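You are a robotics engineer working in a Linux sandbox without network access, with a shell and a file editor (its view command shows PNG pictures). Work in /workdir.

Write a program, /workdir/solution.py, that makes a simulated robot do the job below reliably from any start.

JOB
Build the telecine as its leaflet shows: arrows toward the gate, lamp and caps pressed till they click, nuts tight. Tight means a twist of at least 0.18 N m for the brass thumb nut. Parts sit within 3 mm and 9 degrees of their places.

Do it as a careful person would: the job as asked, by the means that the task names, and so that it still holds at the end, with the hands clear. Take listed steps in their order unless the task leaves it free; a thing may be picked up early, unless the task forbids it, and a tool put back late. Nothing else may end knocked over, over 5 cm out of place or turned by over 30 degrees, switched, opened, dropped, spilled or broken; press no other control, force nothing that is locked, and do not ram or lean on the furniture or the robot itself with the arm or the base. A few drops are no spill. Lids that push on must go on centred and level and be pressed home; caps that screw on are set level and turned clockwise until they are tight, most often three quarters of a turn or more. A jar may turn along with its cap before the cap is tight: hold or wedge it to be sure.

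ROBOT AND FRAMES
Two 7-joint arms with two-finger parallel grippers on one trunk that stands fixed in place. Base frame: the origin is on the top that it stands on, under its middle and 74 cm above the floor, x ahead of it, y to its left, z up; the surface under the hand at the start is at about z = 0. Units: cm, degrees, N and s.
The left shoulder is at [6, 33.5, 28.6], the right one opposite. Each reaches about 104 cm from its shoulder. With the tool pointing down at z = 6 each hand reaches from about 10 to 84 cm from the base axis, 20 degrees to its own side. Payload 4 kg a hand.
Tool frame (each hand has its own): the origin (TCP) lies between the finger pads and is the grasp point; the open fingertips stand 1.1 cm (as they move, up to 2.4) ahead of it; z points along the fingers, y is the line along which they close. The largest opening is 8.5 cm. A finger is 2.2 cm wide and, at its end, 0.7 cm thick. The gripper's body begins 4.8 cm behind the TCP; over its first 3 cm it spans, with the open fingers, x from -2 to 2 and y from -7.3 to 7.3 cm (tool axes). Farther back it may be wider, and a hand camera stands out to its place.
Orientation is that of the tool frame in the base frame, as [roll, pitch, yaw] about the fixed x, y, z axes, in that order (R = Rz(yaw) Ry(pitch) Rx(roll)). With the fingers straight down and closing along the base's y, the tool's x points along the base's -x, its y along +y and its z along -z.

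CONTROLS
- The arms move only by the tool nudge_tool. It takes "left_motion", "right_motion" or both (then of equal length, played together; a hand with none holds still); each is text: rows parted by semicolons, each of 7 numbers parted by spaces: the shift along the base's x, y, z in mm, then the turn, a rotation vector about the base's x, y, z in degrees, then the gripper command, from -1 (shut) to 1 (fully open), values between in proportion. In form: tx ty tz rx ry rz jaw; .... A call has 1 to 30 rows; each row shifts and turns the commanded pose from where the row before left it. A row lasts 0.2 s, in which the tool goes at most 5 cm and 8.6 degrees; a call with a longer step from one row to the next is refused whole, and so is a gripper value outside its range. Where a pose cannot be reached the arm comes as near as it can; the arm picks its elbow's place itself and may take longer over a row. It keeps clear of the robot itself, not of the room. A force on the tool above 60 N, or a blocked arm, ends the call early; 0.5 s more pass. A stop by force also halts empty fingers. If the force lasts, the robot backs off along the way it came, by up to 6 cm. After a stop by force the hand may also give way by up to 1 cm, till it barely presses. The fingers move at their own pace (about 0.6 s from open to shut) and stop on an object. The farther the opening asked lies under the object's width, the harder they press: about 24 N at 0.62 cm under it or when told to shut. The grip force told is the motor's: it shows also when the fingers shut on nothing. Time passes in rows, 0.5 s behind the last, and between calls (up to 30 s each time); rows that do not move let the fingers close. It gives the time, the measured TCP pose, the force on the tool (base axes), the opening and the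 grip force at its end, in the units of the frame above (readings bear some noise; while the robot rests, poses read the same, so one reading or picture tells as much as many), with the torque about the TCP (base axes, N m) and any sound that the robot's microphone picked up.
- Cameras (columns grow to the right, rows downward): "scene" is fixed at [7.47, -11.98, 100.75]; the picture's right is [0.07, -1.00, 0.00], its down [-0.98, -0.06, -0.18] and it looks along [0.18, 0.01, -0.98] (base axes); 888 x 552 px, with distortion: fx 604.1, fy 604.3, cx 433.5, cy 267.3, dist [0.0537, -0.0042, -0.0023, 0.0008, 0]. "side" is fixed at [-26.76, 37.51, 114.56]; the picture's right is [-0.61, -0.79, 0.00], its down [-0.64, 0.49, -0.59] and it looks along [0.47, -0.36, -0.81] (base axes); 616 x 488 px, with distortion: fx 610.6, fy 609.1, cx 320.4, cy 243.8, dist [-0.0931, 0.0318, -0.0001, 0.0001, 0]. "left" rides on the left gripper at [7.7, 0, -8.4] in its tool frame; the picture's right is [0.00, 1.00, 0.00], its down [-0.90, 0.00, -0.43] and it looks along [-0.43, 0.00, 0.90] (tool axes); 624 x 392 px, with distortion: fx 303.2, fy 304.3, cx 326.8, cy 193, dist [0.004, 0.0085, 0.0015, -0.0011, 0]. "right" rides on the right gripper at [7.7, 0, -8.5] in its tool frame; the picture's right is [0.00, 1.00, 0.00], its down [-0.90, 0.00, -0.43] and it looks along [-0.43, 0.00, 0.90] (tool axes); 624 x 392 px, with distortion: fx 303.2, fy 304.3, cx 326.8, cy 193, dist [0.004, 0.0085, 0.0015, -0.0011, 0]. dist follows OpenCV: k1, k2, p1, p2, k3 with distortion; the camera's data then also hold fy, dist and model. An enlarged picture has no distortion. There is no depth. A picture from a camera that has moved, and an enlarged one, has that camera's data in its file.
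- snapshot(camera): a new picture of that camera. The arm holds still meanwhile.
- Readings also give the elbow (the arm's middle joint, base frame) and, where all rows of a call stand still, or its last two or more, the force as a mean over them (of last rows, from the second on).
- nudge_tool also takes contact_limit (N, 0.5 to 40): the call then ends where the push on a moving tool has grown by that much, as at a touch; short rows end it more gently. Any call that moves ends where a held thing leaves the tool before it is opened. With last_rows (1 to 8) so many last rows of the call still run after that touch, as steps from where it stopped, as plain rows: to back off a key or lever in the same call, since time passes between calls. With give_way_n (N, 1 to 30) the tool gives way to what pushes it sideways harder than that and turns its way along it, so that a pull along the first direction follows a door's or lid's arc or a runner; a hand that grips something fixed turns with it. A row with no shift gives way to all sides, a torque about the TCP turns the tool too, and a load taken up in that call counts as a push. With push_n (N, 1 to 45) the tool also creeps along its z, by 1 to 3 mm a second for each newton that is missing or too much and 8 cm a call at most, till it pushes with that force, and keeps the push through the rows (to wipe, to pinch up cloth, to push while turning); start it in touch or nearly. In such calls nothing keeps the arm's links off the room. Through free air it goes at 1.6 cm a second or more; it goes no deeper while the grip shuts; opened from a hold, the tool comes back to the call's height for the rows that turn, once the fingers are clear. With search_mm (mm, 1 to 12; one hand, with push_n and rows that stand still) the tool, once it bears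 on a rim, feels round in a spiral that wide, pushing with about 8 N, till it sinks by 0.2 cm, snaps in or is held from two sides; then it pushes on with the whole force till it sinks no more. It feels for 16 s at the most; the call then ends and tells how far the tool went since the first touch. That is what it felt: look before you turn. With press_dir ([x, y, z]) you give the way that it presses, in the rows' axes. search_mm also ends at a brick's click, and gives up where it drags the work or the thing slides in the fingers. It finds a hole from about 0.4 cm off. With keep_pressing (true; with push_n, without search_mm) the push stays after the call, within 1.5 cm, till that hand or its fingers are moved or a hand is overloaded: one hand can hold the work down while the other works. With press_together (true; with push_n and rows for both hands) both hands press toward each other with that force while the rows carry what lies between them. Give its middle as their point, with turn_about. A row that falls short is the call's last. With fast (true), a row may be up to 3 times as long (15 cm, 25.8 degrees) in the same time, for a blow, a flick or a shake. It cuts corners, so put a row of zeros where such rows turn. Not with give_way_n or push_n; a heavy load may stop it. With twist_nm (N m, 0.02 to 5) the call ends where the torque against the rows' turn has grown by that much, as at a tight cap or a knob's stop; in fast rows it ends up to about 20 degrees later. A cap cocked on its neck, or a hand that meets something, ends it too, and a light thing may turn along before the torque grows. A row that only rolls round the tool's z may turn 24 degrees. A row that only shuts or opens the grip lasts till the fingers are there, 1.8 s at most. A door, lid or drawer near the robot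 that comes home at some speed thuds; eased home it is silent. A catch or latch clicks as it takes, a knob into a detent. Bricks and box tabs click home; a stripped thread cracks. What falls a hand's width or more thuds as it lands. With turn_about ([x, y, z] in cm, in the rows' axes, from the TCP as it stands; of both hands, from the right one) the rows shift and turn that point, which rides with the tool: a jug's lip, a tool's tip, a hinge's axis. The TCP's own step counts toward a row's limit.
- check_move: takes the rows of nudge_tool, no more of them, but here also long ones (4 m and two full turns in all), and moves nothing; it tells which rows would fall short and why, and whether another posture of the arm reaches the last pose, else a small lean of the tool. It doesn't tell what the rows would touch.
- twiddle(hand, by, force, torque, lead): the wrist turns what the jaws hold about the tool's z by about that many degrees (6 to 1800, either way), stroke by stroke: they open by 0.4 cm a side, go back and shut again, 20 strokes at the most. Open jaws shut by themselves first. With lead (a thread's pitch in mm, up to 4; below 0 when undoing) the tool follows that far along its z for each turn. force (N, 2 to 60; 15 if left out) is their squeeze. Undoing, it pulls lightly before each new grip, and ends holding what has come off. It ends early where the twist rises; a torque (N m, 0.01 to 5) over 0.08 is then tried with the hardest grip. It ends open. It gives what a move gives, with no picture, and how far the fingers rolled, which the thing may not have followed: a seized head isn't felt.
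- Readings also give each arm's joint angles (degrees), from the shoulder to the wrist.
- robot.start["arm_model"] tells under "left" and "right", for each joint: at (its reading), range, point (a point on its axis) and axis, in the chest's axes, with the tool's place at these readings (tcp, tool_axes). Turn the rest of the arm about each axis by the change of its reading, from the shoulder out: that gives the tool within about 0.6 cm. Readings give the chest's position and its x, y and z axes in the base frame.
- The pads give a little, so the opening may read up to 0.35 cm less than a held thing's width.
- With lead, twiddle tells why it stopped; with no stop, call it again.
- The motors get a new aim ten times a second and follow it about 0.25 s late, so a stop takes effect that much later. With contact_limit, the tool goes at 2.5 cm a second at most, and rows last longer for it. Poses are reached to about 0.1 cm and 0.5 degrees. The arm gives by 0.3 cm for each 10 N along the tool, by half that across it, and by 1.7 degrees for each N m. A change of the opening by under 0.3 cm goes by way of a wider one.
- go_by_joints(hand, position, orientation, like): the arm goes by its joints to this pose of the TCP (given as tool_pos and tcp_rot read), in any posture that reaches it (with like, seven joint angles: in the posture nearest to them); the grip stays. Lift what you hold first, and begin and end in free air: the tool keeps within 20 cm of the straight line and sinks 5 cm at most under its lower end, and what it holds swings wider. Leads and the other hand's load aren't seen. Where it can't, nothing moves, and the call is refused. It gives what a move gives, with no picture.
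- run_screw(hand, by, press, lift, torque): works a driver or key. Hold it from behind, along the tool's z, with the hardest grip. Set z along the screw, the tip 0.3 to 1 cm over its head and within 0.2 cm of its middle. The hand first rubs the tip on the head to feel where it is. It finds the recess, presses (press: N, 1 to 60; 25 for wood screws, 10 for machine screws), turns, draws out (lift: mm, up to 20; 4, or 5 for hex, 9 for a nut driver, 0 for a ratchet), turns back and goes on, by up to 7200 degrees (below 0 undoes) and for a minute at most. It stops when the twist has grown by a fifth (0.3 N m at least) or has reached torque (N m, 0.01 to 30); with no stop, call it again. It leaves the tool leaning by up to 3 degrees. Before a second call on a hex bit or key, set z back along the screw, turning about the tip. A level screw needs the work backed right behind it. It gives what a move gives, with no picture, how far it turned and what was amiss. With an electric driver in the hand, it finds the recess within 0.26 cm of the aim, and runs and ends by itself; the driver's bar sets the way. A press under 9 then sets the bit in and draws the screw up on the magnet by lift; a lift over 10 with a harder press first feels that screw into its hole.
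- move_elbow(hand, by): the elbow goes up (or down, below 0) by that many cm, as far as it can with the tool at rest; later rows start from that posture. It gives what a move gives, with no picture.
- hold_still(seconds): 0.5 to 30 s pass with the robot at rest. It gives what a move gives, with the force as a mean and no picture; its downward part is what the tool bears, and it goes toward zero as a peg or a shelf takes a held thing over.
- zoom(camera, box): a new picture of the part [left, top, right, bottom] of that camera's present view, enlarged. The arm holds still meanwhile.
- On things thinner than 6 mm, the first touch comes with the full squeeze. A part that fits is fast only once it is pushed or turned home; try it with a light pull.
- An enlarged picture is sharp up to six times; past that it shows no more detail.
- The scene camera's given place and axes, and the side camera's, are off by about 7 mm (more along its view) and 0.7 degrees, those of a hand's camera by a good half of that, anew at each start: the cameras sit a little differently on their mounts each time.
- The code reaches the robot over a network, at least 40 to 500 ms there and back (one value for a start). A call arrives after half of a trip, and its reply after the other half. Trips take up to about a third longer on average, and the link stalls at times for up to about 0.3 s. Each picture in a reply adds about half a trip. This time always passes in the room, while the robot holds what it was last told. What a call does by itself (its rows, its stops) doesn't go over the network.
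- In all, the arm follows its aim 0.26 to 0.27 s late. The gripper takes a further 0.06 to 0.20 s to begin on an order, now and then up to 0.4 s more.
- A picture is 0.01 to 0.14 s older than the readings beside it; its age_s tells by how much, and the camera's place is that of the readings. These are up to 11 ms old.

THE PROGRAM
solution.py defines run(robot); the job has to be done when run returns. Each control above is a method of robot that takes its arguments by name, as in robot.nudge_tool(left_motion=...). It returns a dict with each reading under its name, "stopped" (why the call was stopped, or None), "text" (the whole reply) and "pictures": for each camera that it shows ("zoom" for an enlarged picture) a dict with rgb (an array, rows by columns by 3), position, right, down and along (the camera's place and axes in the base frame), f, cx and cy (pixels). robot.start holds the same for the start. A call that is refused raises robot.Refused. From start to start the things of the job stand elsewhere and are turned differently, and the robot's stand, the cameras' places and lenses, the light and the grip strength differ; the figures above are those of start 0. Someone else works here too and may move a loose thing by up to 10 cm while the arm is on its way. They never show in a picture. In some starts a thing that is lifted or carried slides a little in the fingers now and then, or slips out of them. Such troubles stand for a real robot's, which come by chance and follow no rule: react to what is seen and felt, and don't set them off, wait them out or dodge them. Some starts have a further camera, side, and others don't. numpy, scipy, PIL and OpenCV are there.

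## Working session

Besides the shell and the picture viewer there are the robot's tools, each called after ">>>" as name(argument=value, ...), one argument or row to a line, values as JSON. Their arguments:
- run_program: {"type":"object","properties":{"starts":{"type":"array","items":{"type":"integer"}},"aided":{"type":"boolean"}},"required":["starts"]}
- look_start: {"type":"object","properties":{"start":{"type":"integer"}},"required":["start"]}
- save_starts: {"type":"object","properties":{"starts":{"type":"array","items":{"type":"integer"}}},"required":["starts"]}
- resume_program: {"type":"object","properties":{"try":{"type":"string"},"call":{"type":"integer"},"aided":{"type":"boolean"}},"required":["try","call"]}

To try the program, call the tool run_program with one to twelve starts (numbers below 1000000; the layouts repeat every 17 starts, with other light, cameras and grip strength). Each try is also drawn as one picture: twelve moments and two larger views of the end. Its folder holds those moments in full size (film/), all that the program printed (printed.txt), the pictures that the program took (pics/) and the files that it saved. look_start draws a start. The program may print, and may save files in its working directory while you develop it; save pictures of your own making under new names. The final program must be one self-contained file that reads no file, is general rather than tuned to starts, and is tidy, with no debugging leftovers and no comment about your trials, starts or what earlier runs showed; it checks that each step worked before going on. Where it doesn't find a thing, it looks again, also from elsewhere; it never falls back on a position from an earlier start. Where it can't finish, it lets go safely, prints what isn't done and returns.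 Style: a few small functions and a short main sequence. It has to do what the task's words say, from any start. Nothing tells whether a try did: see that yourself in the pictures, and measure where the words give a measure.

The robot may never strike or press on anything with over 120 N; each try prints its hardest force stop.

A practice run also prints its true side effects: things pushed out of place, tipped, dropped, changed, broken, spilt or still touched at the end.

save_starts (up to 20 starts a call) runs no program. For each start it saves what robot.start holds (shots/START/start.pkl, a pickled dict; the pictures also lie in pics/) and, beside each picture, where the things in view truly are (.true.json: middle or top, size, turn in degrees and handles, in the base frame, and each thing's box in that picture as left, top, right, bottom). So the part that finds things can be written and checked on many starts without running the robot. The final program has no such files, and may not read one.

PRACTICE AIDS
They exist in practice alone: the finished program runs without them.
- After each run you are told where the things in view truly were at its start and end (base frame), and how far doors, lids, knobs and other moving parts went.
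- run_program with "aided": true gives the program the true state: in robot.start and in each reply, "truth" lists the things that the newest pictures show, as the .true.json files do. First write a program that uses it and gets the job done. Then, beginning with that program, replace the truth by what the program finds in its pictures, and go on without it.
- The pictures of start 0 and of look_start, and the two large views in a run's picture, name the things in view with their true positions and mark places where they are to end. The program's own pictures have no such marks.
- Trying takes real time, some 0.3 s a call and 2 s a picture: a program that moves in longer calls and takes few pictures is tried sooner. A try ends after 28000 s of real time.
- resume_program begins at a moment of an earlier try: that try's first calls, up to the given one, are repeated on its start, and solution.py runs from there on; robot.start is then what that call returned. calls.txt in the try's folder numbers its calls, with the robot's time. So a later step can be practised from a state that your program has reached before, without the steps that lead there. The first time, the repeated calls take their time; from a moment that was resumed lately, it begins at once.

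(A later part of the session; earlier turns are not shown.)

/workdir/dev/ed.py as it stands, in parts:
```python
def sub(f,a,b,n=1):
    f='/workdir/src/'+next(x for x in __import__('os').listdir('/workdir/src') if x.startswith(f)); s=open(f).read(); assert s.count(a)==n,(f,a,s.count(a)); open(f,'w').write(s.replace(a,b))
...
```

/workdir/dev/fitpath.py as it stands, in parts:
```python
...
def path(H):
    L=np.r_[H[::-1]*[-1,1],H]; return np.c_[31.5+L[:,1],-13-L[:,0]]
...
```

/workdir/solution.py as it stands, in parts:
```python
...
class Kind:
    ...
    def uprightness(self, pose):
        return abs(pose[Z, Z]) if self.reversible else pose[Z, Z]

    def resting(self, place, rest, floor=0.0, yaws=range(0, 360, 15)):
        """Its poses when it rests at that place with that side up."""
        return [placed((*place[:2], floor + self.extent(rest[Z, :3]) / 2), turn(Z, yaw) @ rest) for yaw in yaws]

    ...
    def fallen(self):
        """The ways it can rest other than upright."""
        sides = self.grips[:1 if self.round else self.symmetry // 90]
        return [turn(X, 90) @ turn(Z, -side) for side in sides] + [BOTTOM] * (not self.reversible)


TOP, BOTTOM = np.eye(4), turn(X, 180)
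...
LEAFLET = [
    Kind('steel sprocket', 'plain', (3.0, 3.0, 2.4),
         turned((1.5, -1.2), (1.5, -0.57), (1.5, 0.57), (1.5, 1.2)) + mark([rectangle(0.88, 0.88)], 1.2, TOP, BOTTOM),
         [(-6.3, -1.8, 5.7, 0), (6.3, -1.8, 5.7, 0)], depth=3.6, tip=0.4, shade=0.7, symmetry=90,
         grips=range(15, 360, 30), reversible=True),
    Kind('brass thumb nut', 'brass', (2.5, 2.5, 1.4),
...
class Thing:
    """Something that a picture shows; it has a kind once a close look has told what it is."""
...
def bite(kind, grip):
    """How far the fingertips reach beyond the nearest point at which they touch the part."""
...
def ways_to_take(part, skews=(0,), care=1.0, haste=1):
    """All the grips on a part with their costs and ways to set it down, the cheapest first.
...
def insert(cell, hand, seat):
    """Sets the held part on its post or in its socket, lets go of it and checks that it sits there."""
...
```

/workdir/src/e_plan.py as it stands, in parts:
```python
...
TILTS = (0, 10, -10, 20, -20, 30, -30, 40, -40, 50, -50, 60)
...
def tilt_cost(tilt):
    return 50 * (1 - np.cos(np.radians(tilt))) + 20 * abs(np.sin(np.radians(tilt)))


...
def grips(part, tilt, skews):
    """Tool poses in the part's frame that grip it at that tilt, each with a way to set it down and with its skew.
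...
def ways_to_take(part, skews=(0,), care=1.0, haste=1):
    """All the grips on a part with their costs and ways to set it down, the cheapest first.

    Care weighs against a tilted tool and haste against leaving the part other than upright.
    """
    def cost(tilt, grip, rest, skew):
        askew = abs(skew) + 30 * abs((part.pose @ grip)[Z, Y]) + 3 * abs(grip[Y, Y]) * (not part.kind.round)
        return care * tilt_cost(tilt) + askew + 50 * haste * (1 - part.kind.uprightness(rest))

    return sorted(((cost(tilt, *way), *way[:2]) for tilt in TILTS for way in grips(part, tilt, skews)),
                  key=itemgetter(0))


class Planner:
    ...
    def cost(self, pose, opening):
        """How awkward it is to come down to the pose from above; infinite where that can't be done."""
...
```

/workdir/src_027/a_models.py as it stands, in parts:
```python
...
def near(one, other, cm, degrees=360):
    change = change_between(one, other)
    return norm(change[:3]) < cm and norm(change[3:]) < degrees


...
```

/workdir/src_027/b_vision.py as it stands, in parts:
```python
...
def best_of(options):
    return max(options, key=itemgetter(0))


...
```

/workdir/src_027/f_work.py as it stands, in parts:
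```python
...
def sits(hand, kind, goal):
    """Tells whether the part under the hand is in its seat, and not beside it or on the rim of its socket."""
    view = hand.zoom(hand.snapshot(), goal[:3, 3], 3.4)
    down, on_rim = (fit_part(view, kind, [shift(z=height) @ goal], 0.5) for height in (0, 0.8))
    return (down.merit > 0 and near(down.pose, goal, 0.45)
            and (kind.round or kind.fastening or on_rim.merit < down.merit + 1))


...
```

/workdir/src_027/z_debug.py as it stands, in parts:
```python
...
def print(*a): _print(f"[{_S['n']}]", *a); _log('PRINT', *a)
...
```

```bash
cd /workdir && cat src/a_models.py src/c_room.py; cat dev/ed.py; cat dev/lg.sh; cat build.sh
```

```text
"""Builds the telecine: finds its base and parts in pictures and seats the parts in the leaflet's order.

Lengths are in cm and angles in degrees; a pose is a 4 x 4 matrix in the robot's base frame.
"""
import re
from dataclasses import dataclass, replace
from functools import cache, cached_property
from itertools import chain, combinations, islice, product
from operator import itemgetter
from typing import NamedTuple

import cv2
import numpy as np
from numpy.linalg import inv, norm
from scipy import ndimage
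from scipy.optimize import least_squares
from scipy.sparse.csgraph import shortest_path
from scipy.spatial.distance import cdist, squareform
from scipy.spatial.transform import Rotation


class Setback(Exception):
    """A step did not work out."""


# ---------------------------------------------------------------- poses

X, Y, Z = range(3)
UP = np.eye(3)[Z]


def unit(vectors):
    return vectors / (norm(vectors, axis=-1, keepdims=True) + 1e-9)


def shift(x=0.0, y=0.0, z=0.0):
    pose = np.eye(4)
    pose[:3, 3] = x, y, z
    return pose


def turn(axis, degrees):
    pose, i, j = np.eye(4), (axis + 1) % 3, (axis + 2) % 3
    cos, sin = np.cos(np.radians(degrees)), np.sin(np.radians(degrees))
    pose[i, i], pose[i, j], pose[j, i], pose[j, j] = cos, -sin, sin, cos
    return pose


def placed(position, rotation):
    pose = shift(*position)
    pose[:3, :3] = rotation[:3, :3]
    return pose


def nudged(pose, change):
    """The pose shifted by change[:3] and turned about its origin by the rotation vector change[3:]."""
    return placed(pose[:3, 3] + change[:3], cv2.Rodrigues(np.radians(change[3:]))[0] @ pose[:3, :3])


def change_between(start, end):
    """What nudged() needs to make the one pose into the other."""
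    rotation = Rotation.from_matrix(end[:3, :3] @ start[:3, :3].T)
    return np.r_[end[:3, 3] - start[:3, 3], rotation.as_rotvec(degrees=True)]


def near(one, other, cm, degrees=360):
    change = change_between(one, other)
    return norm(change[:3]) < cm and norm(change[3:]) < degrees


def moved(pose, points):
    return np.asarray(points) @ pose[:3, :3].T + pose[:3, 3]


def bearing_of(vector):
    return np.degrees(np.arctan2(vector[Y], vector[X]))


# ---------------------------------------------------------------- the telecine

def ring(radius):
    angles = np.radians(np.arange(0, 360, 10))
    return radius * np.c_[np.cos(angles), np.sin(angles)]


def rectangle(length, width):
    return np.array([(1, -1), (1, 1), (-1, 1), (-1, -1)]) * [length / 2, width / 2]


def edge(start, end, one_face, other_face, spacing=0.2, sharp=True):
    """Samples of a straight edge: rows of point, direction, the normals of its two faces, sharpness."""
    span = end - start
    count = max(1, round(norm(span) / spacing))
    return [np.r_[start + span * (i + 0.5) / count, unit(span), one_face, other_face, sharp]
            for i in range(count)]


def body(*levels):
    """The edges of an upright body, given as cross-sections with their heights from the bottom up."""
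    rims = [np.c_[corners, np.full(len(corners), z)] for corners, z in levels]
    outward = unit(np.cross(np.roll(rims[0], -1, 0) - rims[0], UP))
    rows = []
    for rim, facing in zip(rims, [-1] + [0] * (len(rims) - 2) + [1]):
        for a, b, side in zip(rim, np.roll(rim, -1, 0), outward):
            rows += edge(a, b, facing * UP if facing else side, side)
    for low, high in zip(rims[::2], rims[1::2]):
        for a, b, side, before in zip(low, high, outward, np.roll(outward, 1, 0)):
            rows += edge(a, b, before, side, sharp=len(low) == 4)
    return rows


def turned(*profile):
    """The edges of a round body, given as the radii and heights at both ends of each stretch of its wall."""
    return body(*((ring(radius), z) for radius, z in profile))


def block(length, width, bottom, top):
    """The edges of a block, which look a little smaller for being rounded."""
    face = rectangle(length - 0.07, width - 0.07)
    return body((face, bottom + 0.03), (face, top - 0.03))


def mark(shapes, distance, *sides, spacing=0.07):
    """The edges of shapes on those sides of a part, at that distance from its middle."""
    rows = []
    for corners, side in product(shapes, sides):
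        points = moved(side, np.c_[corners, np.full(len(corners), distance)])
        for a, b in zip(points, np.roll(points, -1, 0)):
            rows += edge(a, b, side[:3, Z], side[:3, Z], spacing)
    return rows


@dataclass(eq=False)
class Kind:
    """A kind of part. Its frame has the origin in its middle, z up and its arrow along y."""
    name: str
    colour: str
    size: tuple
    edges: list
    seats: list             # x, y, z and yaw of the seated part in the frame of the deck
    depth: float            # from the top of its post or socket down to its seat
    tip: float              # height of the fingertips over its foot
    shade: float = 0.6      # its usual brightness
    symmetry: int = 15      # the least turn after which it fits again
    grips: range = range(0, 360, 15)    # the directions in which the fingers may close on it
    round: bool = True
    reversible: bool = False
    fastening: str = ''

    def __post_init__(self):
        self.edges = np.array(self.edges)

    def extent(self, direction):
        """Its size along a direction of its own frame."""
        across = norm(direction[:2]) * self.size[X] if self.round else abs(direction[:2]) @ self.size[:2]
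        return across + abs(direction[Z]) * self.size[Z]

    def uprightness(self, pose):
        return abs(pose[Z, Z]) if self.reversible else pose[Z, Z]

    def resting(self, place, rest, floor=0.0, yaws=range(0, 360, 15)):
        """Its poses when it rests at that place with that side up."""
        return [placed((*place[:2], floor + self.extent(rest[Z, :3]) / 2), turn(Z, yaw) @ rest) for yaw in yaws]

    def guesses(self, place, rest, floor):
        """The resting poses that look different."""
        period = self.symmetry if abs(rest[Z, Z]) > 0.9 else 180 if self.reversible else 360
        return self.resting(place, rest, floor, range(0, period, 10))

    def fallen(self):
        """The ways it can rest other than upright."""
        sides = self.grips[:1 if self.round else self.symmetry // 90]
        return [turn(X, 90) @ turn(Z, -side) for side in sides] + [BOTTOM] * (not self.reversible)


TOP, BOTTOM = np.eye(4), turn(X, 180)
RIGHT, FRONT, LEFT = (turn(Z, yaw) @ turn(X, 90) for yaw in (90, 180, 270))
ARROW = mark([[(0, 1.07), (-0.69, -0.4), (0.69, -0.4)]], 1.6, TOP)
FINS = mark([rectangle(3.33, 2.35), rectangle(2.32, 2.35), rectangle(1.96, 2.35)], 1.6, TOP, spacing=0.2)
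RAILS = [rectangle(3.2, 0.2) + (0, 0.29), rectangle(1.1, 0.8) - (0, 0.5), rectangle(3.2, 0.2) - (0, 1.3)]
SQUARE = dict(grips=range(0, 360, 90), round=False)
LEAFLET = [
    Kind('steel sprocket', 'plain', (3.0, 3.0, 2.4),
         turned((1.5, -1.2), (1.5, -0.57), (1.5, 0.57), (1.5, 1.2)) + mark([rectangle(0.88, 0.88)], 1.2, TOP, BOTTOM),
         [(-6.3, -1.8, 5.7, 0), (6.3, -1.8, 5.7, 0)], depth=3.6, tip=0.4, shade=0.7, symmetry=90,
         grips=range(15, 360, 30), reversible=True),
    Kind('brass thumb nut', 'brass', (2.5, 2.5, 1.4),
         turned((1.24, -0.3), (1.19, 0.67)) + mark([ring(0.34)], 0.7, TOP, BOTTOM) + mark([ring(0.8)], 0.7, BOTTOM),
         [(-6.3, -1.8, 7.6, 0), (6.3, -1.8, 7.6, 0)], depth=1.2, tip=0.35, fastening='screw'),
    Kind('red film gate', 'red', (1.4, 4.6, 4.0), block(1.35, 4.6, -2, 2) + mark(RAILS, 0.67, RIGHT, LEFT, spacing=0.2),
         [(0, 0, 6.2, 90)], depth=1.6, tip=1.9, symmetry=180, **SQUARE),
    Kind('green lens block', 'green', (2.6, 2.6, 3.2),
         block(2.6, 2.6, -1.6, 1.6) + ARROW + mark([ring(0.88) + (0, 0.2)], 1.3, FRONT),
         [(0, -4.4, 5.8, 0)], depth=0.8, tip=1.2, symmetry=360, **SQUARE),
    Kind('blue lamp block', 'blue', (3.4, 2.4, 3.2),
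         block(3.4, 2.4, -1.6, 1) + ARROW + FINS + mark([rectangle(2.22, 1.32)], 1.2, FRONT),
         [(0, 4.4, 5.8, 180)], depth=0.8, tip=1.2, symmetry=360, fastening='click', **SQUARE),
    Kind('orange cleaning roller', 'orange', (3.8, 3.8, 2.4),
         turned((1.85, -1.15), (1.85, 1.15)) + mark([ring(0.9), ring(0.44)], 1.2, TOP, BOTTOM),
         [(-9.7, 4.2, 5.7, 0), (9.7, 4.2, 5.7, 0)], depth=3.25, tip=0.5, reversible=True),
    Kind('black roller cap', 'plain', (1.7, 1.7, 1.6),
         turned((0.85, -0.8), (0.82, 0.74)) + mark([ring(0.29)], 0.8, BOTTOM),
         [(-9.7, 4.2, 7.8, 0), (9.7, 4.2, 7.8, 0)], depth=0.75, tip=0.4, shade=0.23, fastening='click'),
    Kind('white guide roller', 'plain', (2.4, 2.4, 2.4),
         turned((1.2, -1.2), (1.2, -0.8), (1.2, 0.8), (1.2, 1.2)) + mark([ring(0.34)], 1.2, TOP, BOTTOM),
         [(-11.2, -5.4, 5.7, 0), (11.2, -5.4, 5.7, 0)], depth=2.8, tip=0.25, shade=0.95, reversible=True),
]

DECK = (27.0, 16.5, 4.2)
FLOORS = (0, DECK[Z], 6.9)  # what a part may come to rest on: the table, the deck and a seated roller
HALF_PATH = np.array([(6.3, 0), (7.6, -0.6), (9.5, -5.8), (11, -6.8), (12.4, -6), (12.2, -4), (8, 2.8),
                      (7.7, 5), (9, 6.4), (13.1, 6.6)])
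PATH_CORNERS = np.c_[np.r_[HALF_PATH[::-1] * [-1, 1], HALF_PATH], np.full(20, DECK[Z])]
FILM_PATH = np.concatenate([edge(a, b, UP, UP)[1:-1] for a, b in zip(PATH_CORNERS, PATH_CORNERS[1:])])
ORANGE_DISC = (9.7, 4.2)    # printed on the deck on both sides of its middle


# ---------------------------------------------------------------- what is on the table

TALLEST = 38.0      # the height allowed for anything on or beside the table
CELL = 0.5
GRID = np.stack(np.meshgrid(np.arange(-40, 100, CELL), np.arange(-130, 130, CELL), [0]), -1)[:, :, 0]


class Table:
    """What the pictures have shown so far: the deck, the loose things and where the table is bare."""

    def __init__(self):
        self.deck = None
        self.seated = []        # the kinds and seats of the parts that are on the deck
        self.dropped = set()    # the kinds of which a part may have fallen over
        self.forget()

    def forget(self):
        self.things = []
        self.bare = np.zeros(GRID.shape[:2], bool)
        self.room = np.full(GRID.shape[:2], -50.0)      # distance from anything large or unseen

    def deck_mask(self, view):
        mask = np.zeros(view.rgb.shape[:2], np.uint8)
        if self.deck is not None:
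            corners = [(*corner, z) for grown, z in ((0.6, 0), (0.6, DECK[Z]), (-2.5, 8))
                       for corner in rectangle(DECK[X] + grown, DECK[Y] + grown)]
            between = np.concatenate([np.linspace(a, b, 8) for a, b in product(corners, corners)])
            cv2.fillConvexPoly(mask, cv2.convexHull(np.int32(view.pixels(moved(self.deck, between)).round())), 1)
        return mask > 0

    def take_in(self, view):
        """Adds what a picture shows and drops the things in whose place it shows bare table."""
        table, masks, value = view.colours
        deck = self.deck_mask(view)
        seen = [thing for colour, mask in masks.items()
                for thing in patches(view, colour, mask & ~deck, table | deck, value, 1.4) if thing.bare > 0.65]
        seen = [thing for thing in seen if thing.colour != 'plain' or not any(
            norm(thing.at - other.at) < other.length / 2 for other in seen if other.colour != 'plain')]
        wide_open = ndimage.binary_erosion(table, iterations=2)
        for thing in list(self.things):
            again = [new for new in seen if new.colour == thing.colour and norm(new.at[:2] - thing.at[:2]) < 2.2]
            if sampled(wide_open, view.pixels(thing.at[None])) or (again and not thing.kind):
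                self.things.remove(thing)
            elif again:
                seen.remove(again[0])
        self.things += seen
        points = GRID.reshape(-1, 3)
        pixels = view.pixels(points)
        shown = view.shows(pixels) & (view.scale(points) > 3)
        self.bare |= (shown & sampled(ndimage.binary_dilation(wide_open) | deck, pixels)).reshape(self.bare.shape)
        large = ndimage.distance_transform_edt(~self.bare, CELL) > 4
        self.room = ndimage.distance_transform_edt(~large, CELL) - ndimage.distance_transform_edt(large, CELL) - 4

    def clear(self, place, radius, colour=None):
        """Forgets the things around a place, or only those of one colour."""
        self.things = [thing for thing in self.things
                       if norm(thing.at - place) > radius or colour not in (None, thing.colour)]

    def add(self, kind, pose):
        """Notes a part whose pose is known, in place of what was seen there."""
        self.clear(pose[:3, 3], 2, kind.colour)
        self.things.append(Thing(kind.colour, pose, *sorted(kind.size[:2]), kind=kind))
        return self.things[-1]

    def room_at(self, points):
        return sampled(self.room, (points - GRID[0, 0])[..., :2] / CELL)

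    def seat_pose(self, seat):
        return self.deck @ shift(*seat[:3]) @ turn(Z, seat[3])

    def seat_poses(self, kind, seat):
        """All the poses in which a part of that kind fits the seat."""
        return [self.seat_pose(seat) @ turn(Z, yaw) for yaw in range(0, 360, kind.symmetry)]

    def free_places(self, hands, without=None):
        """A few places with bare table around them, near the deck and handy for an arm."""
        points = GRID[::3, ::3].reshape(-1, 3)
        room = np.minimum(self.room_at(points) - 3, self.gaps(np.c_[points, 0 * points[:, Z]], self.solids(without)))
        reach = abs(cdist(points[:, :2], [hand.shoulder[:2] for hand in hands]) - 45)
        merit = (np.minimum(room, 8) - 0.1 * norm(points - self.deck[:3, 3], axis=1)
                 - (reach.min(1) - 16).clip(0) - (reach.max(1) - 18).clip(0, 2))
        for _ in range(4):
            place = points[merit.argmax()]
            merit[(norm(points - place, axis=1) < 12) | (room < 4)] = -np.inf
            yield place

    def solids(self, without=None):
        """All that stands on the table but one thing or seat, as boxes with rounded corners."""
        def solid(pose, size, rounded):
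            half = np.divide(size, 2)
            top = pose[Z, 3] + abs(pose[Z, :3]) @ half
            if abs(pose[Z, Z]) < 0.9:
                return [*pose[:2, 3], 1, 0, 0, 0, norm(np.sort(half)[1:]), top]
            return [*pose[:2, 3], *pose[:2, X], *half[:2] * (not rounded), half[X] * rounded, top]

        boxes = [solid(thing.pose, thing.kind.size, thing.kind.round) if thing.kind else
                 solid(thing.pose, (thing.length, thing.length, min(thing.length, 5)), True)
                 for thing in self.things if thing is not without]
        if self.deck is not None:
            boxes.append(solid(self.deck @ shift(z=DECK[Z] / 2), DECK, False))
            for kind in LEAFLET:
                for seat in kind.seats:
                    pose = self.seat_pose(seat)
                    mouth = pose @ shift(z=kind.depth - kind.size[Z] / 2)
                    if (kind, seat) in self.seated and seat is not without:
                        boxes.append(solid(pose, kind.size, kind.round))
                    elif kind.reversible:
                        boxes.append(solid(mouth, (0.8, 0.8, 0), True))
                    if not kind.round:
                        boxes.append(solid(mouth, (kind.size[X] + 0.8, kind.size[Y] + 0.8, 0), False))
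        return np.reshape(boxes, (-1, 8))

    def gaps(self, balls, solids):
        """How far each ball is from the solids."""
        x, y, cos, sin, half_x, half_y, radius, top = solids.T
        dx, dy = balls[:, :1] - x, balls[:, 1:2] - y
        beside = np.hypot((abs(dx * cos + dy * sin) - half_x).clip(0), (abs(dy * cos - dx * sin) - half_y).clip(0))
        return np.hypot((beside - radius).clip(0), (balls[:, 2:3] - top).clip(0)).min(1, initial=50) - balls[:, 3]

    def headroom(self, balls):
        """How far each ball is from large or unseen things, which are taken to be tall and to recede a little."""
        beside = self.room_at(balls[:, :3]) + (balls[:, Z] - 3).clip(0, 12) / 4
        return np.maximum(beside, balls[:, Z] - TALLEST) - balls[:, 3]


def sub(f,a,b,n=1):
    f='/workdir/src/'+next(x for x in __import__('os').listdir('/workdir/src') if x.startswith(f)); s=open(f).read(); assert s.count(a)==n,(f,a,s.count(a)); open(f,'w').write(s.replace(a,b))
def cut(f,a,b,new):
    f='/workdir/src/'+next(x for x in __import__('os').listdir('/workdir/src') if x.startswith(f)); s=open(f).read(); i=s.index(a); j=s.index(b,i+1) if b else len(s); open(f,'w').write(s[:i]+new+s[j:])
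#!/bin/sh
# lg.sh run from to
awk -v a=$2 -v b=$3 '{n=substr($1,2)+0; if(n>=a&&n<=b)print}' /workdir/runs/$1/log.txt | grep -v "${4:-things\|settle}" | sed 's/  */ /g; s/\[-\?1[78][0-9]\.[0-9], /[/' | cut -c1-${5:-230}
#!/bin/sh
cd /workdir
if [ "$1" = final ]; then cat src/[a-y]_*.py > solution.py; else cat src/[a-z]_*.py > solution.py; fi
python3 -c "import solution" && wc -l solution.py
```

```bash
cd /workdir && cat src/b_vision.py; cat src/z_debug.py
```

```text
# ---------------------------------------------------------------- pictures

TABLE_COLOUR = np.float32([125, 152, 138])
HUES = {'red': (-20, 13), 'orange': (15, 36), 'brass': (36, 70), 'green': (105, 165), 'blue': (190, 250)}
STANDING = (1, 1, 0, 0, 0, 10)      # how freely a fit may shift and turn a thing that rests on something level
LEANING = (1, 1, 0.3, 10, 10, 10)
SLIDING = (0.003, 0.003, 0.5, 0, 0, 0)
FIXED = (0, 0, 0, 0, 0, 0)
CLEAR, FAIR, FAINT = 0.8, 0.55, 0.3     # shares of a part's outline that a picture shows


class View:
    """A picture with its camera; fix corrects the camera's given pose, and gain its colours."""

    def __init__(self, picture, fix, gain=None):
        axes = Rotation.from_matrix(np.transpose([picture[key] for key in ('right', 'down', 'along')]))
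        self.pose = placed(picture['position'], axes.as_matrix()) @ fix
        self.rgb = cv2.GaussianBlur(np.float32(picture['rgb']), (0, 0), 0.7)
        self.gain = colour_gain(self.rgb) if gain is None else gain
        self.focal = np.array([picture['f'], picture.get('fy', picture['f'])])
        self.middle = np.array([picture['cx'], picture['cy']]) - 0.5
        self.dist = np.array(picture.get('dist', [0] * 5), float)
        self.size = np.array(self.rgb.shape[1::-1])
        self.rough_scale = self.focal[0] / self.pose[Z, 3]

    def pixels(self, points, fix=np.eye(4)):
        x, y, z = moved(inv(self.pose @ fix), points).T
        x, y = np.clip([x, y] / np.maximum(z, 0.1), -1.5, 1.5)
        (k1, k2, p1, p2, _), r = self.dist, x * x + y * y
        gain = 1 + k1 * r + k2 * r * r + 2 * (p1 * y + p2 * x)
        return np.stack([x * gain + p2 * r, y * gain + p1 * r], -1) * self.focal + self.middle

    def point(self, pixel, height):
        """The point at that height which the pixel shows."""
        flat = cv2.undistortPoints(np.reshape((pixel - self.middle) / self.focal, (1, 1, 2)), np.eye(3), self.dist)
        ray = self.pose[:3, :3] @ np.r_[flat.ravel(), 1]
        return self.pose[:3, 3] + ray * (height - self.pose[Z, 3]) / min(ray[Z], -0.01)

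    def scale(self, points):
        """Pixels per cm at the points."""
        return self.focal[0] / np.maximum(moved(inv(self.pose), points)[..., Z], 1)

    def shows(self, pixels):
        return np.all((pixels >= 0) & (pixels <= self.size - 1), -1)

    def outline(self, edges, pose, fix=np.eye(4)):
        """The edge samples that face the camera: their points, and their pixels, normals and weights in the picture."""
        sight = unit(moved(inv(pose), self.pose[:3, 3]) - edges[:, :3])
        one, other = (np.sum(sight * edges[:, i:i + 3], 1) for i in (6, 9))
        facing = np.where(edges[:, 12], np.maximum(one, other) / 0.35, one * other < 0).clip(0, 1)
        pixels = self.pixels(moved(pose, edges[:, :3]), fix)
        shown = (facing > 0.2) & self.shows(pixels)
        edges, pixels = edges[shown], pixels[shown]
        along = self.pixels(moved(pose, edges[:, :3] + 0.2 * edges[:, 3:6]), fix) - pixels
        return edges[:, :3], pixels, unit(along)[:, ::-1] * [1, -1], norm(along, axis=1) * facing[shown]

    @cached_property
    def colours(self):
        return colour_masks(self)

    @cached_property
    def field(self):
        return edge_field(self.rgb)


def sampled(image, pixels):
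    return ndimage.map_coordinates(image, [pixels[..., 1], pixels[..., 0]], order=int(image.dtype != bool))


def edge_field(rgb):
    """Squared colour gradients as complex numbers, whose angle is twice that of the edge's normal."""
    shades = np.log(cv2.GaussianBlur(rgb, (0, 0), 0.9) + 25)
    return np.sum((np.gradient(shades, axis=1) + 1j * np.gradient(shades, axis=0)) ** 2, -1)


def edge_response(view, strips, normals):
    """How strongly the colour changes along each strip, and not beside it; an edge gives more than one."""
    field = sampled(view.field, strips) * (normals @ [1, -1j])[:, None] ** 2
    return np.sqrt((field.real - 0.6 * abs(field)).clip(0)) / 0.02


def line_response(view, strips, _):
    shades = ndimage.gaussian_filter1d(np.log(sampled(view.rgb.mean(-1), strips) + 1), 3)
    before, after = np.roll(shades, 22, 1), np.roll(shades, -22, 1)
    return ((before + after) / 2 - shades) * (np.minimum(before, after) - shades > abs(before - after)) / 0.07


def traced(view, edges, pose, fix, reach, response):
    """Looks across each edge sample for its mark in the picture; gives points, found pixels and normals per cm."""
    points, pixels, normals, _ = view.outline(edges, pose, fix)
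    scale = view.scale(moved(pose, points))[:, None]
    steps = np.arange(-reach - 0.25, reach + 0.25, 0.01)
    strips = pixels[:, None] + (normals * scale)[:, None] * steps[:, None]
    strength = response(view, strips, normals)
    peaks = (strength > 1) & (strength == ndimage.maximum_filter1d(strength, 5)) & (abs(steps) <= reach)
    merit = peaks * strength.clip(0) ** 0.25 * (1 - 0.5 * abs(steps) / reach)
    rows = np.flatnonzero(merit.any(1))
    best = merit[rows].argmax(1)
    a, b, c = (strength[rows, best + i] for i in (-1, 0, 1))
    offsets = steps[best] + 0.005 * (c - a) / (2 * b - a - c + 1e-9)
    return points[rows], pixels[rows] + (normals * scale)[rows] * offsets[:, None], (normals / scale)[rows]


def fitted(views, edges, pose, reaches, response, freedom=STANDING, camera_freedom=FIXED):
    """Fits an outline to pictures of one camera; gives its pose, the camera's fix and the samples that agree."""
    spread = np.r_[freedom, camera_freedom]
    basis = np.diag(spread)[:, spread > 0]

    def state(values):
        change = basis @ values
        return nudged(pose, change[:6]), nudged(np.eye(4), change[6:])

    def misses(values):
        thing, fix = state(values)
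        return np.concatenate([np.sum((view.pixels(moved(thing, points), fix) - pixels) * normals, 1)
                               for view, (points, pixels, normals) in zip(views, marks)])

    def residuals(values):
        miss = misses(values)
        return np.r_[miss / np.hypot(1, 3 * miss / reach) / 0.04, values]

    values = np.zeros(basis.shape[1])
    for reach in reaches:
        marks = [traced(view, edges, *state(values), reach, response) for view in views]
        values = least_squares(residuals, values, method='lm', ftol=1e-4).x
    return *state(values), np.sum(abs(misses(values)) < 0.05)


def fit_deck(views, deck, reach=1.0, **freedoms):
    """Fits the film path printed on the deck; gives the deck's pose, the camera's fix and the share of it found."""
    deck, fix, count = fitted(views, FILM_PATH, deck, np.geomspace(reach, 0.12, 6), line_response, **freedoms)
    return deck, fix, count / len(FILM_PATH) / len(views)


def matches(view, kind, poses, reach):
    """Slides each pose level by up to reach to where its outline suits the picture; gives the best ones first."""
    shrink = 14 / view.scale(poses[0][:3, 3])
    field = edge_field(cv2.resize(view.rgb, None, fx=shrink, fy=shrink, interpolation=cv2.INTER_AREA))
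    half = int(14 * reach)
    field = np.pad(field / (abs(field) + 0.05 ** 2), (half, half + 1)).astype(np.complex64)
    windows = np.lib.stride_tricks.sliding_window_view(field, (2 * half + 1,) * 2)
    beyond, found = norm(np.indices(windows.shape[2:]) - half, axis=0) > half, []
    for pose in poses:
        _, pixels, normals, weights = view.outline(kind.edges, pose)
        columns, rows = ((pixels + 0.5) * shrink).astype(int).T
        scores = np.tensordot(np.complex64(weights * (normals @ [1, -1j]) ** 2), windows[rows, columns], 1).real
        scores[beyond] = -np.inf
        offset = np.subtract(np.unravel_index(scores.argmax(), scores.shape)[::-1], half) / shrink
        middle = view.point(view.pixels(pose[:3, 3]) + offset, pose[Z, 3])
        found.append((scores.max() - 0.3 * weights.sum(), placed(middle, pose)))
    return [pose for _, pose in sorted(found, key=lambda match: -match[0])]


class Fit(NamedTuple):
    merit: float    # the length of outline that the picture shows, less the length that it lacks
    share: float    # the share of the outline that it shows
    pose: np.ndarray
    kind: Kind


def judged(view, kind, pose):
    """How well the outline and the colour of a part at that pose suit the picture."""
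    _, pixels, normals, weights = view.outline(kind.edges, pose)
    scale, inside = view.scale(pose[:3, 3]), view.pixels(moved(pose, 0.8 * kind.edges[:, :3]))
    _, masks, value = view.colours
    if np.mean(sampled(masks[kind.colour], inside) & (sampled(value, inside) < 2.2 * kind.shade)) < 0.4:
        return Fit(-np.inf, 0, pose, kind)
    strips = pixels[:, None] + normals[:, None] * scale * np.linspace(-0.05, 0.05, 5)[:, None]
    strength = edge_response(view, strips, normals).max(1)
    return Fit(weights @ np.log(strength.clip(0.4, 3) / 1.3) / scale,
               weights @ (strength > 1) / (weights.sum() + 0.5 * scale), pose, kind)


def best_of(options):
    return max(options, key=itemgetter(0))


def fit_part(view, kind, poses, reach, freedom=STANDING):
    """The best fit of a part near those poses."""
    return best_of(judged(view, kind, fitted([view], kind.edges, guess, (0.2, 0.12, 0.08), edge_response, freedom)[0])
                   for guess in matches(view, kind, poses, reach)[:6])


def fit_leaning(view, kind, place, floor, reach):
    """The best fit of a part that may lean any way, narrowed down from rotations all round."""
    turns = Rotation.random(1500, np.random.default_rng(0)).as_rotvec(degrees=True)
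    poses = [kind.resting(place, nudged(TOP, np.r_[0, 0, 0, by]), floor + 0.2, [0])[0] for by in turns]
    for part in (0.13, 0.05):
        poses = [nudged(pose, np.r_[0, 0, 0, part * by]) for pose in matches(view, kind, poses, reach)[:12]
                 for by in turns[:25]]
    return fit_part(view, kind, poses, 1, LEANING)


def identify(view, kind, place, dropped):
    """The best fit of a part near that place; one that was never dropped stands upright unless it clearly doesn't."""
    floor = max(floor for floor in FLOORS if floor < min(place[Z], kind.seats[0][Z]))
    reach = 2.4 if dropped else 1.8
    best = fit_part(view, kind, kind.guesses(place, TOP, floor), reach)
    if dropped or best.share < CLEAR:
        fallen = best_of(fit_part(view, kind, kind.guesses(place, rest, floor), reach) for rest in kind.fallen())
        best = fallen if fallen.merit > best.merit + (0.5 if dropped else 6) else best
    if dropped and (best.share < CLEAR or floor):
        leaning = fit_leaning(view, kind, place, floor, reach)
        best = leaning if leaning.merit > best.merit + 4 else best
    return best


def recognise(view, kind, place, dropped):
    """The fit of a part of that kind near the place, or None where none fits or one of another kind fits better."""
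    fit = identify(view, kind, place, kind in dropped)
    rivals = (identify(view, other, place, other in dropped) for other in LEAFLET
              if other.colour == kind.colour and other is not kind and fit.share < CLEAR)
    if fit.share < FAIR or any(rival.merit > fit.merit and near(rival.pose, fit.pose, 1.5) for rival in rivals):
        return None
    return fit


def difference(before, now, points):
    """How unlike each point looks in two pictures, where both show it."""
    shown = before.shows(before.pixels(points)) & now.shows(now.pixels(points))
    old, new = (np.log([sampled(channel, view.pixels(points)) + 40 for channel in cv2.split(view.rgb)]).T
                for view in (before, now))
    return np.ma.array(norm(new - old - np.median((new - old)[shown], 0), axis=1), mask=~shown)


def greenness(rgb):
    return cv2.GaussianBlur(np.log(rgb + 3) @ np.float32([-0.5, 1, -0.5]), (0, 0), 1)


def colour_gain(rgb):
    """The factors that give the table its usual colour."""
    green, warmth = greenness(rgb), np.log(rgb + 3) @ np.float32([1, 0, -1])
    likely = (green < 0.25) & (abs(warmth) < 0.5) & (rgb[..., 1] > 60)
    likely &= green > max(0.04, np.percentile(green * likely, 80))
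    return TABLE_COLOUR / np.median(rgb[likely], 0) if likely.mean() > 0.03 else 1


def colour_masks(view):
    """Which pixels show the bare table, which each colour of part, and how bright they are."""
    rgb = view.rgb * view.gain
    hue, saturation, value = cv2.split(cv2.cvtColor(rgb / 255, cv2.COLOR_RGB2HSV))
    bridge = cv2.getStructuringElement(cv2.MORPH_ELLIPSE, (int(1.3 * view.rough_scale) | 1,) * 2)
    masks = {colour: cv2.morphologyEx(np.uint8((saturation > 0.33) & ((hue - low) % 360 < high - low)),
                                      cv2.MORPH_CLOSE, bridge) > 0 for colour, (low, high) in HUES.items()}
    dull = ~np.any(list(masks.values()), 0)
    table = dull & (greenness(rgb) > 0.085) & (abs(hue - 145) < 45) & (value > 0.17)
    table &= value > 0.7 * ndimage.maximum_filter(value * table, 5)
    return table, dict(masks, plain=dull & ~table), value


@dataclass(eq=False)
class Thing:
    """Something that a picture shows; it has a kind once a close look has told what it is."""
    colour: str
    pose: np.ndarray
    width: float
    length: float
    shade: float = 0.5
    bare: float = 1.0       # the share of bare table around it
    kind: Kind = None

    @property
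    def at(self):
        return self.pose[:3, 3]


def patches(view, colour, mask, table, value, height):
    """The patches of a mask as things at that height."""
    labels, _ = ndimage.label(ndimage.binary_opening(mask, np.ones((3, 3))))
    for label, box in enumerate(ndimage.find_objects(labels), 1):
        pixels = np.argwhere(labels[box] == label)[:, ::-1] + (box[1].start, box[0].start)
        middle, sides, _ = cv2.minAreaRect(pixels)
        point = view.point(np.array(middle), height)
        scale = view.scale(point)
        width, length = (np.sort(sides) + 1) / scale
        if scale > 3 and width > 1 and length < 9 and view.shows(pixels - 1).all() and view.shows(pixels + 1).all():
            box = tuple(slice(max(0, part.start - int(scale) - 2), part.stop + int(scale) + 2) for part in box)
            gap = ndimage.distance_transform_edt(labels[box] != label) / scale
            yield Thing(colour, shift(*point), width, length, np.percentile(value[box][gap == 0], 70),
                        table[box][abs(gap - 0.8) < 0.25].mean())


def spot_decks(view):
    """The likeliest poses of the deck that would explain a pair of orange discs."""
    table, _, value = view.colours
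    warmth = cv2.GaussianBlur(np.log(view.rgb + 8) @ np.float32([1, 0, -1]), (0, 0), 0.25 * view.rough_scale)
    warm = ndimage.white_tophat(warmth, int(4.5 * view.rough_scale)) > 0.2
    discs = [disc.at[:2] for disc in patches(view, 'orange', warm, table, value, DECK[Z])
             if disc.bare < 0.4 and disc.length < 5.5]

    def bare(deck, grown):
        corners = rectangle(DECK[X] + grown, DECK[Y] + grown)
        rim = np.array(mark([corners], DECK[Z] / 2, TOP, spacing=1))[:, :3]
        return sampled(table, view.pixels(moved(deck, rim))).mean()

    decks = [shift(*(a + b) / 2) @ turn(Z, bearing_of(b - a)) @ shift(y=-ORANGE_DISC[Y])
             for a, b in product(discs, discs) if abs(norm(b - a) - 2 * ORANGE_DISC[X]) < 1.5]
    return sorted(decks, key=lambda deck: bare(deck, -4) - bare(deck, 5))[:3]




# ======== development tail
import time as _time, pickle as _pickle, os as _os, traceback as _tb, sys as _sys
np.set_printoptions(suppress=True, precision=2, linewidth=200)
_S = dict(t=0, n=0, k=0)
def _yaw(T): return round(float(np.degrees(np.arctan2(T[1, 0], T[0, 0]))), 1)
def _p(T): return None if T is None else f'{T[:3, 3]} y{_yaw(T)} t{np.degrees(np.arcsin(np.clip(T[2, 0], -1, 1))):.1f}'
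_print = print
def _log(*a):
    with open('log.txt', 'a') as f: _print(f"[{_S['n']} {_S['t']:.0f}]", *a, file=f)
def print(*a): _print(f"[{_S['n']}]", *a); _log('PRINT', *a)
class _Robot:
    def __init__(s, r): s.r = r; s.start = r.start; s.Refused = r.Refused
    def __getattr__(s, name):
        def call(**k):
            _S['n'] += 1
            try: r = getattr(s.r, name)(**k)
            except s.Refused as e:
                _log('  REFUSED', name, {a: np.round(b, 1) if isinstance(b, list) else b for a, b in k.items()}, e); raise
            _S['t'] = r.get('t') or _S['t']
            if name in ('snapshot', 'zoom'): _S['truth'] = r.get('truth')
            h = k.get('hand') or next((x for x in ('left', 'right') if x + '_motion' in k), None)
            if name == 'check_move':
                if 'every row' not in r['text']: _log('  CHECK', r['text'])
            elif h:
                extra = [l for l in r['text'].split('\n') if not l.startswith(('left_', 'right_', 'chest', 't:', 'left joints', 'right joints'))]
                fr = [f.name for f in _tb.extract_stack()[:-1] if f.name not in ('rows', 'w', 'call')][-2:]
                _log('   .', h[0], '/'.join(fr), r[h + '_tool_pos'], r[h + '_tcp_rot'], 'F', r[h + '_ft_force'], 'w', r[h + '_grip_width'], r[h + '_grasp_force'],
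                     'q' + str(np.round(r[h + '_joint angles'])) if name == 'go_by_joints' or r['stopped'] else '', *extra)
            return r
        return call
def _wrap(name, show, owner=None):
    f = getattr(owner, name) if owner else globals()[name]
    def w(*a, **k):
        r = f(*a, **k); show(r, *a, **k); return r
    setattr(owner, name, w) if owner else globals().__setitem__(name, w)
def _fit(r, view, kind, poses, reach, freedom=None):
    who = [f.name for f in _tb.extract_stack() if f.name not in ('w', '_fit', 'measure', '<genexpr>', '<listcomp>')][-1]
    with open('fits.pkl', 'ab') as f: _pickle.dump(dict(n=_S['n'], who=who, kind=kind.name, poses=np.array(poses), reach=reach, freedom=freedom, merit=r.merit, share=r.share, pose=r.pose, cam=view.pose, truth=_S.get('truth')), f)
    _log('  fit', who, kind.name, f'{r.merit:.1f} {r.share:.2f}', _p(r.pose), 'up', r.pose[2, :3].round(1), *(['d', change_between(poses[0], r.pose)] if who != 'identify' else []))
_wrap('fit_part', _fit)
def _true(kind, place):
    T = [t for t in _S.get('truth') or [] if t['name'] == kind.name and 'centre' in t]
    return min(((t['centre'], t.get('yaw'), t['tilt']) for t in T), key=lambda t: norm(t[0] - place), default='')
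_wrap('recognise', lambda r, v, kind, place, d: _log(' SEEN', kind.name, place, '->', *([_p(r.pose), r.pose[2, :3].round(1), '%.1f %.2f' % r[:2]] if r else [None]), 'TRUE', _true(kind, place)))
_wrap('fit_deck', lambda r, v, *a, **k: _log('  deck', len(v), _p(r[0]), f'{r[2]:.2f}', change_between(np.eye(4), r[1]) if 'camera_freedom' in k else ''))
_wrap('plan', lambda r, c, part, seat, n: _log(' PLAN', part.kind.name, r[0].name, _p(part.pose @ r[1]), '->', _p(r[2])), Cell)
_wrap('install', lambda r, c, kind, seat: _log('DONE', kind.name, seat))
_wrap('take_in', lambda r, t, v: _log('    things', *[f"{x.colour[:3]}{'!' if x.kind else ''}({x.at[0]:.0f},{x.at[1]:.0f},{x.width:.1f})" for x in t.things]), Table)
_run = run
def run(robot):
    t0 = _time.time()
    try: _run(_Robot(robot))
    except Exception: print('CRASH', _tb.format_exc())
    print('END t', _S['t'], 'wall', round(_time.time() - t0), 'cpu', round(_time.process_time()))
def _route(r, s, goal, barred):
    if len(r) != 1:
        Q = [s.hand.joints, *map(s.hand.posture, r or [goal])]
        lg = lambda q: np.array([g.min() for g in s.gaps(q, max(s.hand.width, 3))])
        _log('  ROUTE', len(r), 'ends', lg(Q[0]), lg(Q[-1]), 'least', np.min([lg(q) for a, b in zip(Q, Q[1:]) for q in np.linspace(a, b, 20)], 0))
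_wrap('route', _route, Planner)
```

```bash
cd /workdir && cat > dev/tmp.py <<'EOF'
import sys; sys.path.insert(0,'/workdir')
from solution import *
import time
for kind in LEAFLET:
    for rest in [TOP]+kind.fallen():
        part=Thing(kind.colour,kind.resting((40,0),rest)[0],1,1,kind=kind)
        t=time.time()
        ways=ways_to_take(part,(0,))
        out={}
        for c,g,r in ways:
            tilt=round(np.degrees(np.arccos(-(part.pose@g)[Z,Z])))
            key=(round(kind.uprightness(r),1),abs(r[Z,:3]@part.pose[Z,:3])<0.99,tilt)
            out.setdefault(key,[]).append(bite(kind,g))
        print(kind.name,rest[Z,:3].round(1))
        for u in sorted({k[:2] for k in out}):
            print('    ',u,' '.join(f"{k[2]}:{min(v):.2f}" for k,v in sorted(out.items()) if k[:2]==u))
EOF
python3 dev/tmp.py
```

```text
steel sprocket [0. 0. 1.]
     (np.float64(1.0), np.False_) 0:2.00 10:1.80 20:1.61 30:1.43 40:1.28 50:1.15 60:1.05
steel sprocket [-0.3  1.   0. ]
     (np.float64(0.0), np.False_) 0:0.70 10:0.92 20:1.15 30:1.38 40:1.48 50:1.59 60:1.71
     (np.float64(0.0), np.True_) 30:0.70 31:0.78 36:0.84 40:2.38 41:0.95 48:1.09 50:2.38 56:1.27 60:2.32 64:1.46
     (np.float64(1.0), np.True_) 30:1.28 40:1.47 41:0.52 48:0.55 50:1.58 56:0.66 60:1.74 64:0.85
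brass thumb nut [0. 0. 1.]
     (np.float64(1.0), np.False_) 0:1.02 10:0.84 20:0.69 30:0.58 40:0.53 50:0.52 60:0.56
brass thumb nut [0. 1. 0.]
     (np.float64(0.0), np.False_) 0:0.70 10:0.76 20:0.77 30:0.71 40:0.71 50:0.74 60:0.81
     (np.float64(0.0), np.True_) 15:0.70 18:0.69 25:0.60 30:0.50 31:0.38 33:0.55 36:0.30 40:1.33 41:0.28 42:0.56 48:0.32 50:1.33 52:0.62 56:0.42 60:1.42 61:0.72 64:0.56
     (np.float64(1.0), np.True_) 30:0.68 33:0.22 40:0.61 41:-0.21 42:0.14 48:-0.30 50:0.63 52:0.15 56:-0.29 60:0.72 61:0.26 64:-0.17
brass thumb nut [ 0.  0. -1.]
     (np.float64(-1.0), np.False_) 0:0.75 10:0.57 20:0.43 30:0.35 40:0.32 50:0.35 60:0.42
     (np.float64(0.0), np.True_) 30:0.40 40:0.35 50:0.38 60:0.49
red film gate [0. 0. 1.]
     (np.float64(1.0), np.False_) 0:2.07 10:1.98 20:1.89 30:1.81 40:1.74 50:1.69 60:1.64
red film gate [0. 1. 0.]
     (np.float64(0.0), np.False_) 0:2.97 10:3.05 20:3.09 30:3.06 40:2.97 50:2.81 60:2.56
     (np.float64(0.0), np.True_) 30:2.64 40:2.43 50:2.20 60:1.95
     (np.float64(1.0), np.True_) 30:3.08 40:3.00 50:2.89 60:2.75
red film gate [-1.  0.  0.]
     (np.float64(0.0), np.False_) 0:1.09 10:1.25 20:1.43 30:1.63 40:1.85 50:2.08 60:2.30
     (np.float64(-0.0), np.True_) 30:1.95 40:2.20 50:2.43 60:2.64
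     (np.float64(1.0), np.True_) 30:1.03 40:1.08 50:1.20 60:1.39
red film gate [ 0.  0. -1.]
     (np.float64(-1.0), np.False_) 0:2.67 10:2.76 20:2.81 30:2.81 40:2.75 50:2.62 60:2.41
     (np.float64(0.0), np.True_) 30:2.38 40:2.20 50:2.01 60:1.80
green lens block [0. 0. 1.]
     (np.float64(1.0), np.False_) 0:1.97 10:1.98 20:1.98 30:1.99 40:2.01 50:2.04 60:2.08
green lens block [0. 1. 0.]
     (np.float64(0.0), np.False_) 0:1.97 10:2.16 20:2.30 30:2.29 40:2.27 50:2.26 60:2.25
     (np.float64(0.0), np.True_) 30:2.16 40:2.12 50:2.12 60:2.16
     (np.float64(1.0), np.True_) 30:2.04 40:1.96 50:1.91 60:1.91
green lens block [-1.  0.  0.]
     (np.float64(0.0), np.False_) 0:1.97 10:2.16 20:2.30 30:2.29 40:2.27 50:2.26 60:2.25
     (np.float64(-0.0), np.True_) 30:2.16 40:2.12 50:2.12 60:2.16
     (np.float64(1.0), np.True_) 30:1.99 40:1.89 50:1.85 60:1.86
green lens block [-0. -1.  0.]
     (np.float64(0.0), np.False_) 0:1.97 10:2.16 20:2.30 30:2.29 40:2.27 50:2.26 60:2.25
     (np.float64(-0.0), np.True_) 30:2.16 40:2.12 50:2.12 60:2.16
     (np.float64(1.0), np.True_) 30:2.04 40:1.96 50:1.91 60:1.91
green lens block [ 1. -0.  0.]
     (np.float64(0.0), np.False_) 0:1.97 10:2.16 20:2.30 30:2.29 40:2.27 50:2.26 60:2.25
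     (np.float64(0.0), np.True_) 30:2.16 40:2.12 50:2.12 60:2.16
     (np.float64(1.0), np.True_) 30:1.99 40:1.89 50:1.85 60:1.91
green lens block [ 0.  0. -1.]
     (np.float64(-1.0), np.False_) 0:2.27 10:2.46 20:2.61 30:2.72 40:2.74 50:2.65 60:2.56
     (np.float64(0.0), np.True_) 30:2.60 40:2.58 50:2.50 60:2.46
blue lamp block [0. 0. 1.]
     (np.float64(1.0), np.False_) 0:2.00 10:2.01 20:2.01 30:2.02 40:2.03 50:2.05 60:2.07
blue lamp block [0. 1. 0.]
     (np.float64(0.0), np.False_) 0:1.87 10:2.13 20:2.25 30:2.32 40:2.38 50:2.43 60:2.47
     (np.float64(0.0), np.True_) 30:2.40 40:2.48 50:2.57 60:2.59
     (np.float64(1.0), np.True_) 30:1.89 40:1.83 50:1.81 60:1.84
blue lamp block [-1.  0.  0.]
     (np.float64(0.0), np.False_) 0:2.37 10:2.53 20:2.67 30:2.76 40:2.79 50:2.71 60:2.57
     (np.float64(-0.0), np.True_) 30:2.59 40:2.57 50:2.48 60:2.40
     (np.float64(1.0), np.True_) 30:2.49 40:2.48 50:2.39 60:2.29
blue lamp block [-0. -1.  0.]
     (np.float64(0.0), np.False_) 0:1.87 10:2.13 20:2.25 30:2.32 40:2.38 50:2.43 60:2.47
     (np.float64(-0.0), np.True_) 30:2.40 40:2.48 50:2.57 60:2.59
     (np.float64(1.0), np.True_) 30:1.89 40:1.83 50:1.81 60:1.84
blue lamp block [ 1. -0.  0.]
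     (np.float64(0.0), np.False_) 0:2.37 10:2.53 20:2.67 30:2.76 40:2.79 50:2.71 60:2.57
     (np.float64(0.0), np.True_) 30:2.59 40:2.57 50:2.48 60:2.40
     (np.float64(1.0), np.True_) 30:2.49 40:2.48 50:2.39 60:2.34
blue lamp block [ 0.  0. -1.]
     (np.float64(-1.0), np.False_) 0:2.27 10:2.46 20:2.61 30:2.72 40:2.73 50:2.64 60:2.52
     (np.float64(0.0), np.True_) 30:2.55 40:2.51 50:2.41 60:2.34
orange cleaning roller [0. 0. 1.]
     (np.float64(1.0), np.False_) 0:1.85 10:1.65 20:1.47 30:1.30 40:1.16 50:1.06 60:0.97
orange cleaning roller [0. 1. 0.]
     (np.float64(0.0), np.False_) 0:0.70 10:0.91 20:1.13 30:1.36 40:1.56 50:1.74 60:1.87
     (np.float64(0.0), np.True_) 15:0.70 18:0.91 25:1.13 30:0.70 31:0.91 33:1.36 36:1.13 40:2.83 41:1.27 42:1.56 48:1.37 50:2.83 52:1.69 56:1.49 60:2.80 61:1.78 64:1.62
     (np.float64(1.0), np.True_) 30:1.25 33:1.09 40:1.44 41:0.84 42:1.22 48:0.83 50:1.63 52:1.32 56:0.88 60:1.82 61:1.44 64:1.01
black roller cap [0. 0. 1.]
     (np.float64(1.0), np.False_) 0:1.14 10:0.96 20:0.80 30:0.69 40:0.62 50:0.60 60:0.62
black roller cap [0. 1. 0.]
     (np.float64(0.0), np.False_) 0:0.60 10:0.55 20:0.55 30:0.59 40:0.68 50:0.82 60:0.99
     (np.float64(0.0), np.True_) 15:0.41 18:0.37 25:0.37 30:0.10 31:0.06 33:0.43 36:0.08 40:0.80 41:0.16 42:0.54 48:0.30 50:0.80 52:0.70 56:0.50 60:0.89 61:0.90 64:0.74
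     (np.float64(1.0), np.True_) 30:0.42 33:-0.04 40:0.42 41:-0.47 42:-0.06 48:-0.50 50:0.50 52:0.03 56:-0.41 60:0.67 61:0.21 64:-0.22
black roller cap [ 0.  0. -1.]
     (np.float64(-1.0), np.False_) 0:1.35 10:1.16 20:1.00 30:0.87 40:0.78 50:0.74 60:0.72
     (np.float64(0.0), np.True_) 30:0.72 40:0.55 50:0.46 60:0.45
white guide roller [0. 0. 1.]
     (np.float64(1.0), np.False_) 0:2.15 10:1.95 20:1.75 30:1.56 40:1.39 50:1.25 60:1.12
white guide roller [0. 1. 0.]
     (np.float64(0.0), np.False_) 0:0.70 10:0.92 20:1.03 30:1.12 40:1.25 50:1.40 60:1.56
     (np.float64(0.0), np.True_) 15:0.70 18:0.79 25:0.86 30:0.45 31:0.48 33:0.96 36:0.56 40:1.67 41:0.69 42:1.10 48:0.86 50:1.67 52:1.28 56:1.08 60:1.75 61:1.47 64:1.31
     (np.float64(1.0), np.True_) 30:1.15 33:0.69 40:1.24 41:0.26 42:0.76 48:0.32 50:1.39 52:0.91 56:0.47 60:1.59 61:1.13 64:0.70
```

```bash
cd /workdir && cat > dev/tmp.py <<'EOF'
from ed import *
sub('e','''    """All the grips on a part with their costs and ways to set it down, the cheapest first.
''','''    """All the firm grips on a part with their costs and ways to set it down, the cheapest first.
''')
sub('e','''        return care * tilt_cost(tilt) + askew + 50 * haste * (1 - part.kind.uprightness(rest))

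    return sorted(((cost(tilt, *way), *way[:2]) for tilt in TILTS for way in grips(part, tilt, skews)),
                  key=itemgetter(0))
''','''        shallow = 40 * max(0.6 - bite(part.kind, grip), 0)
        return care * tilt_cost(tilt) + askew + shallow + 50 * haste * (1 - part.kind.uprightness(rest))

    return sorted(((cost(tilt, *way), *way[:2]) for tilt in TILTS for way in grips(part, tilt, skews)
                   if bite(part.kind, way[0]) > 0.3), key=itemgetter(0))
''')
sub('f','''    return (down.merit > 0 and near(down.pose, goal, 0.45)
            and (kind.round or kind.fastening or on_rim.merit < down.merit + 1))
''','''    fit = best_of([down, on_rim]) if kind.fastening else down
    return (fit.merit > 0 and norm((fit.pose - goal)[:2, 3]) < 0.45
            and (kind.round or on_rim.merit < fit.merit + 1))
''')
EOF
python3 dev/tmp.py; grep -n "pick_up/move" runs/027/*/log.txt | head -3; ls runs/027; ls runs | tail -5
```

```text
027_start186
027_start190
027_start192
027_start197
027_start207grep: runs/027/*/log.txt: No such file or directory
ls: cannot access 'runs/027': No such file or directory
```

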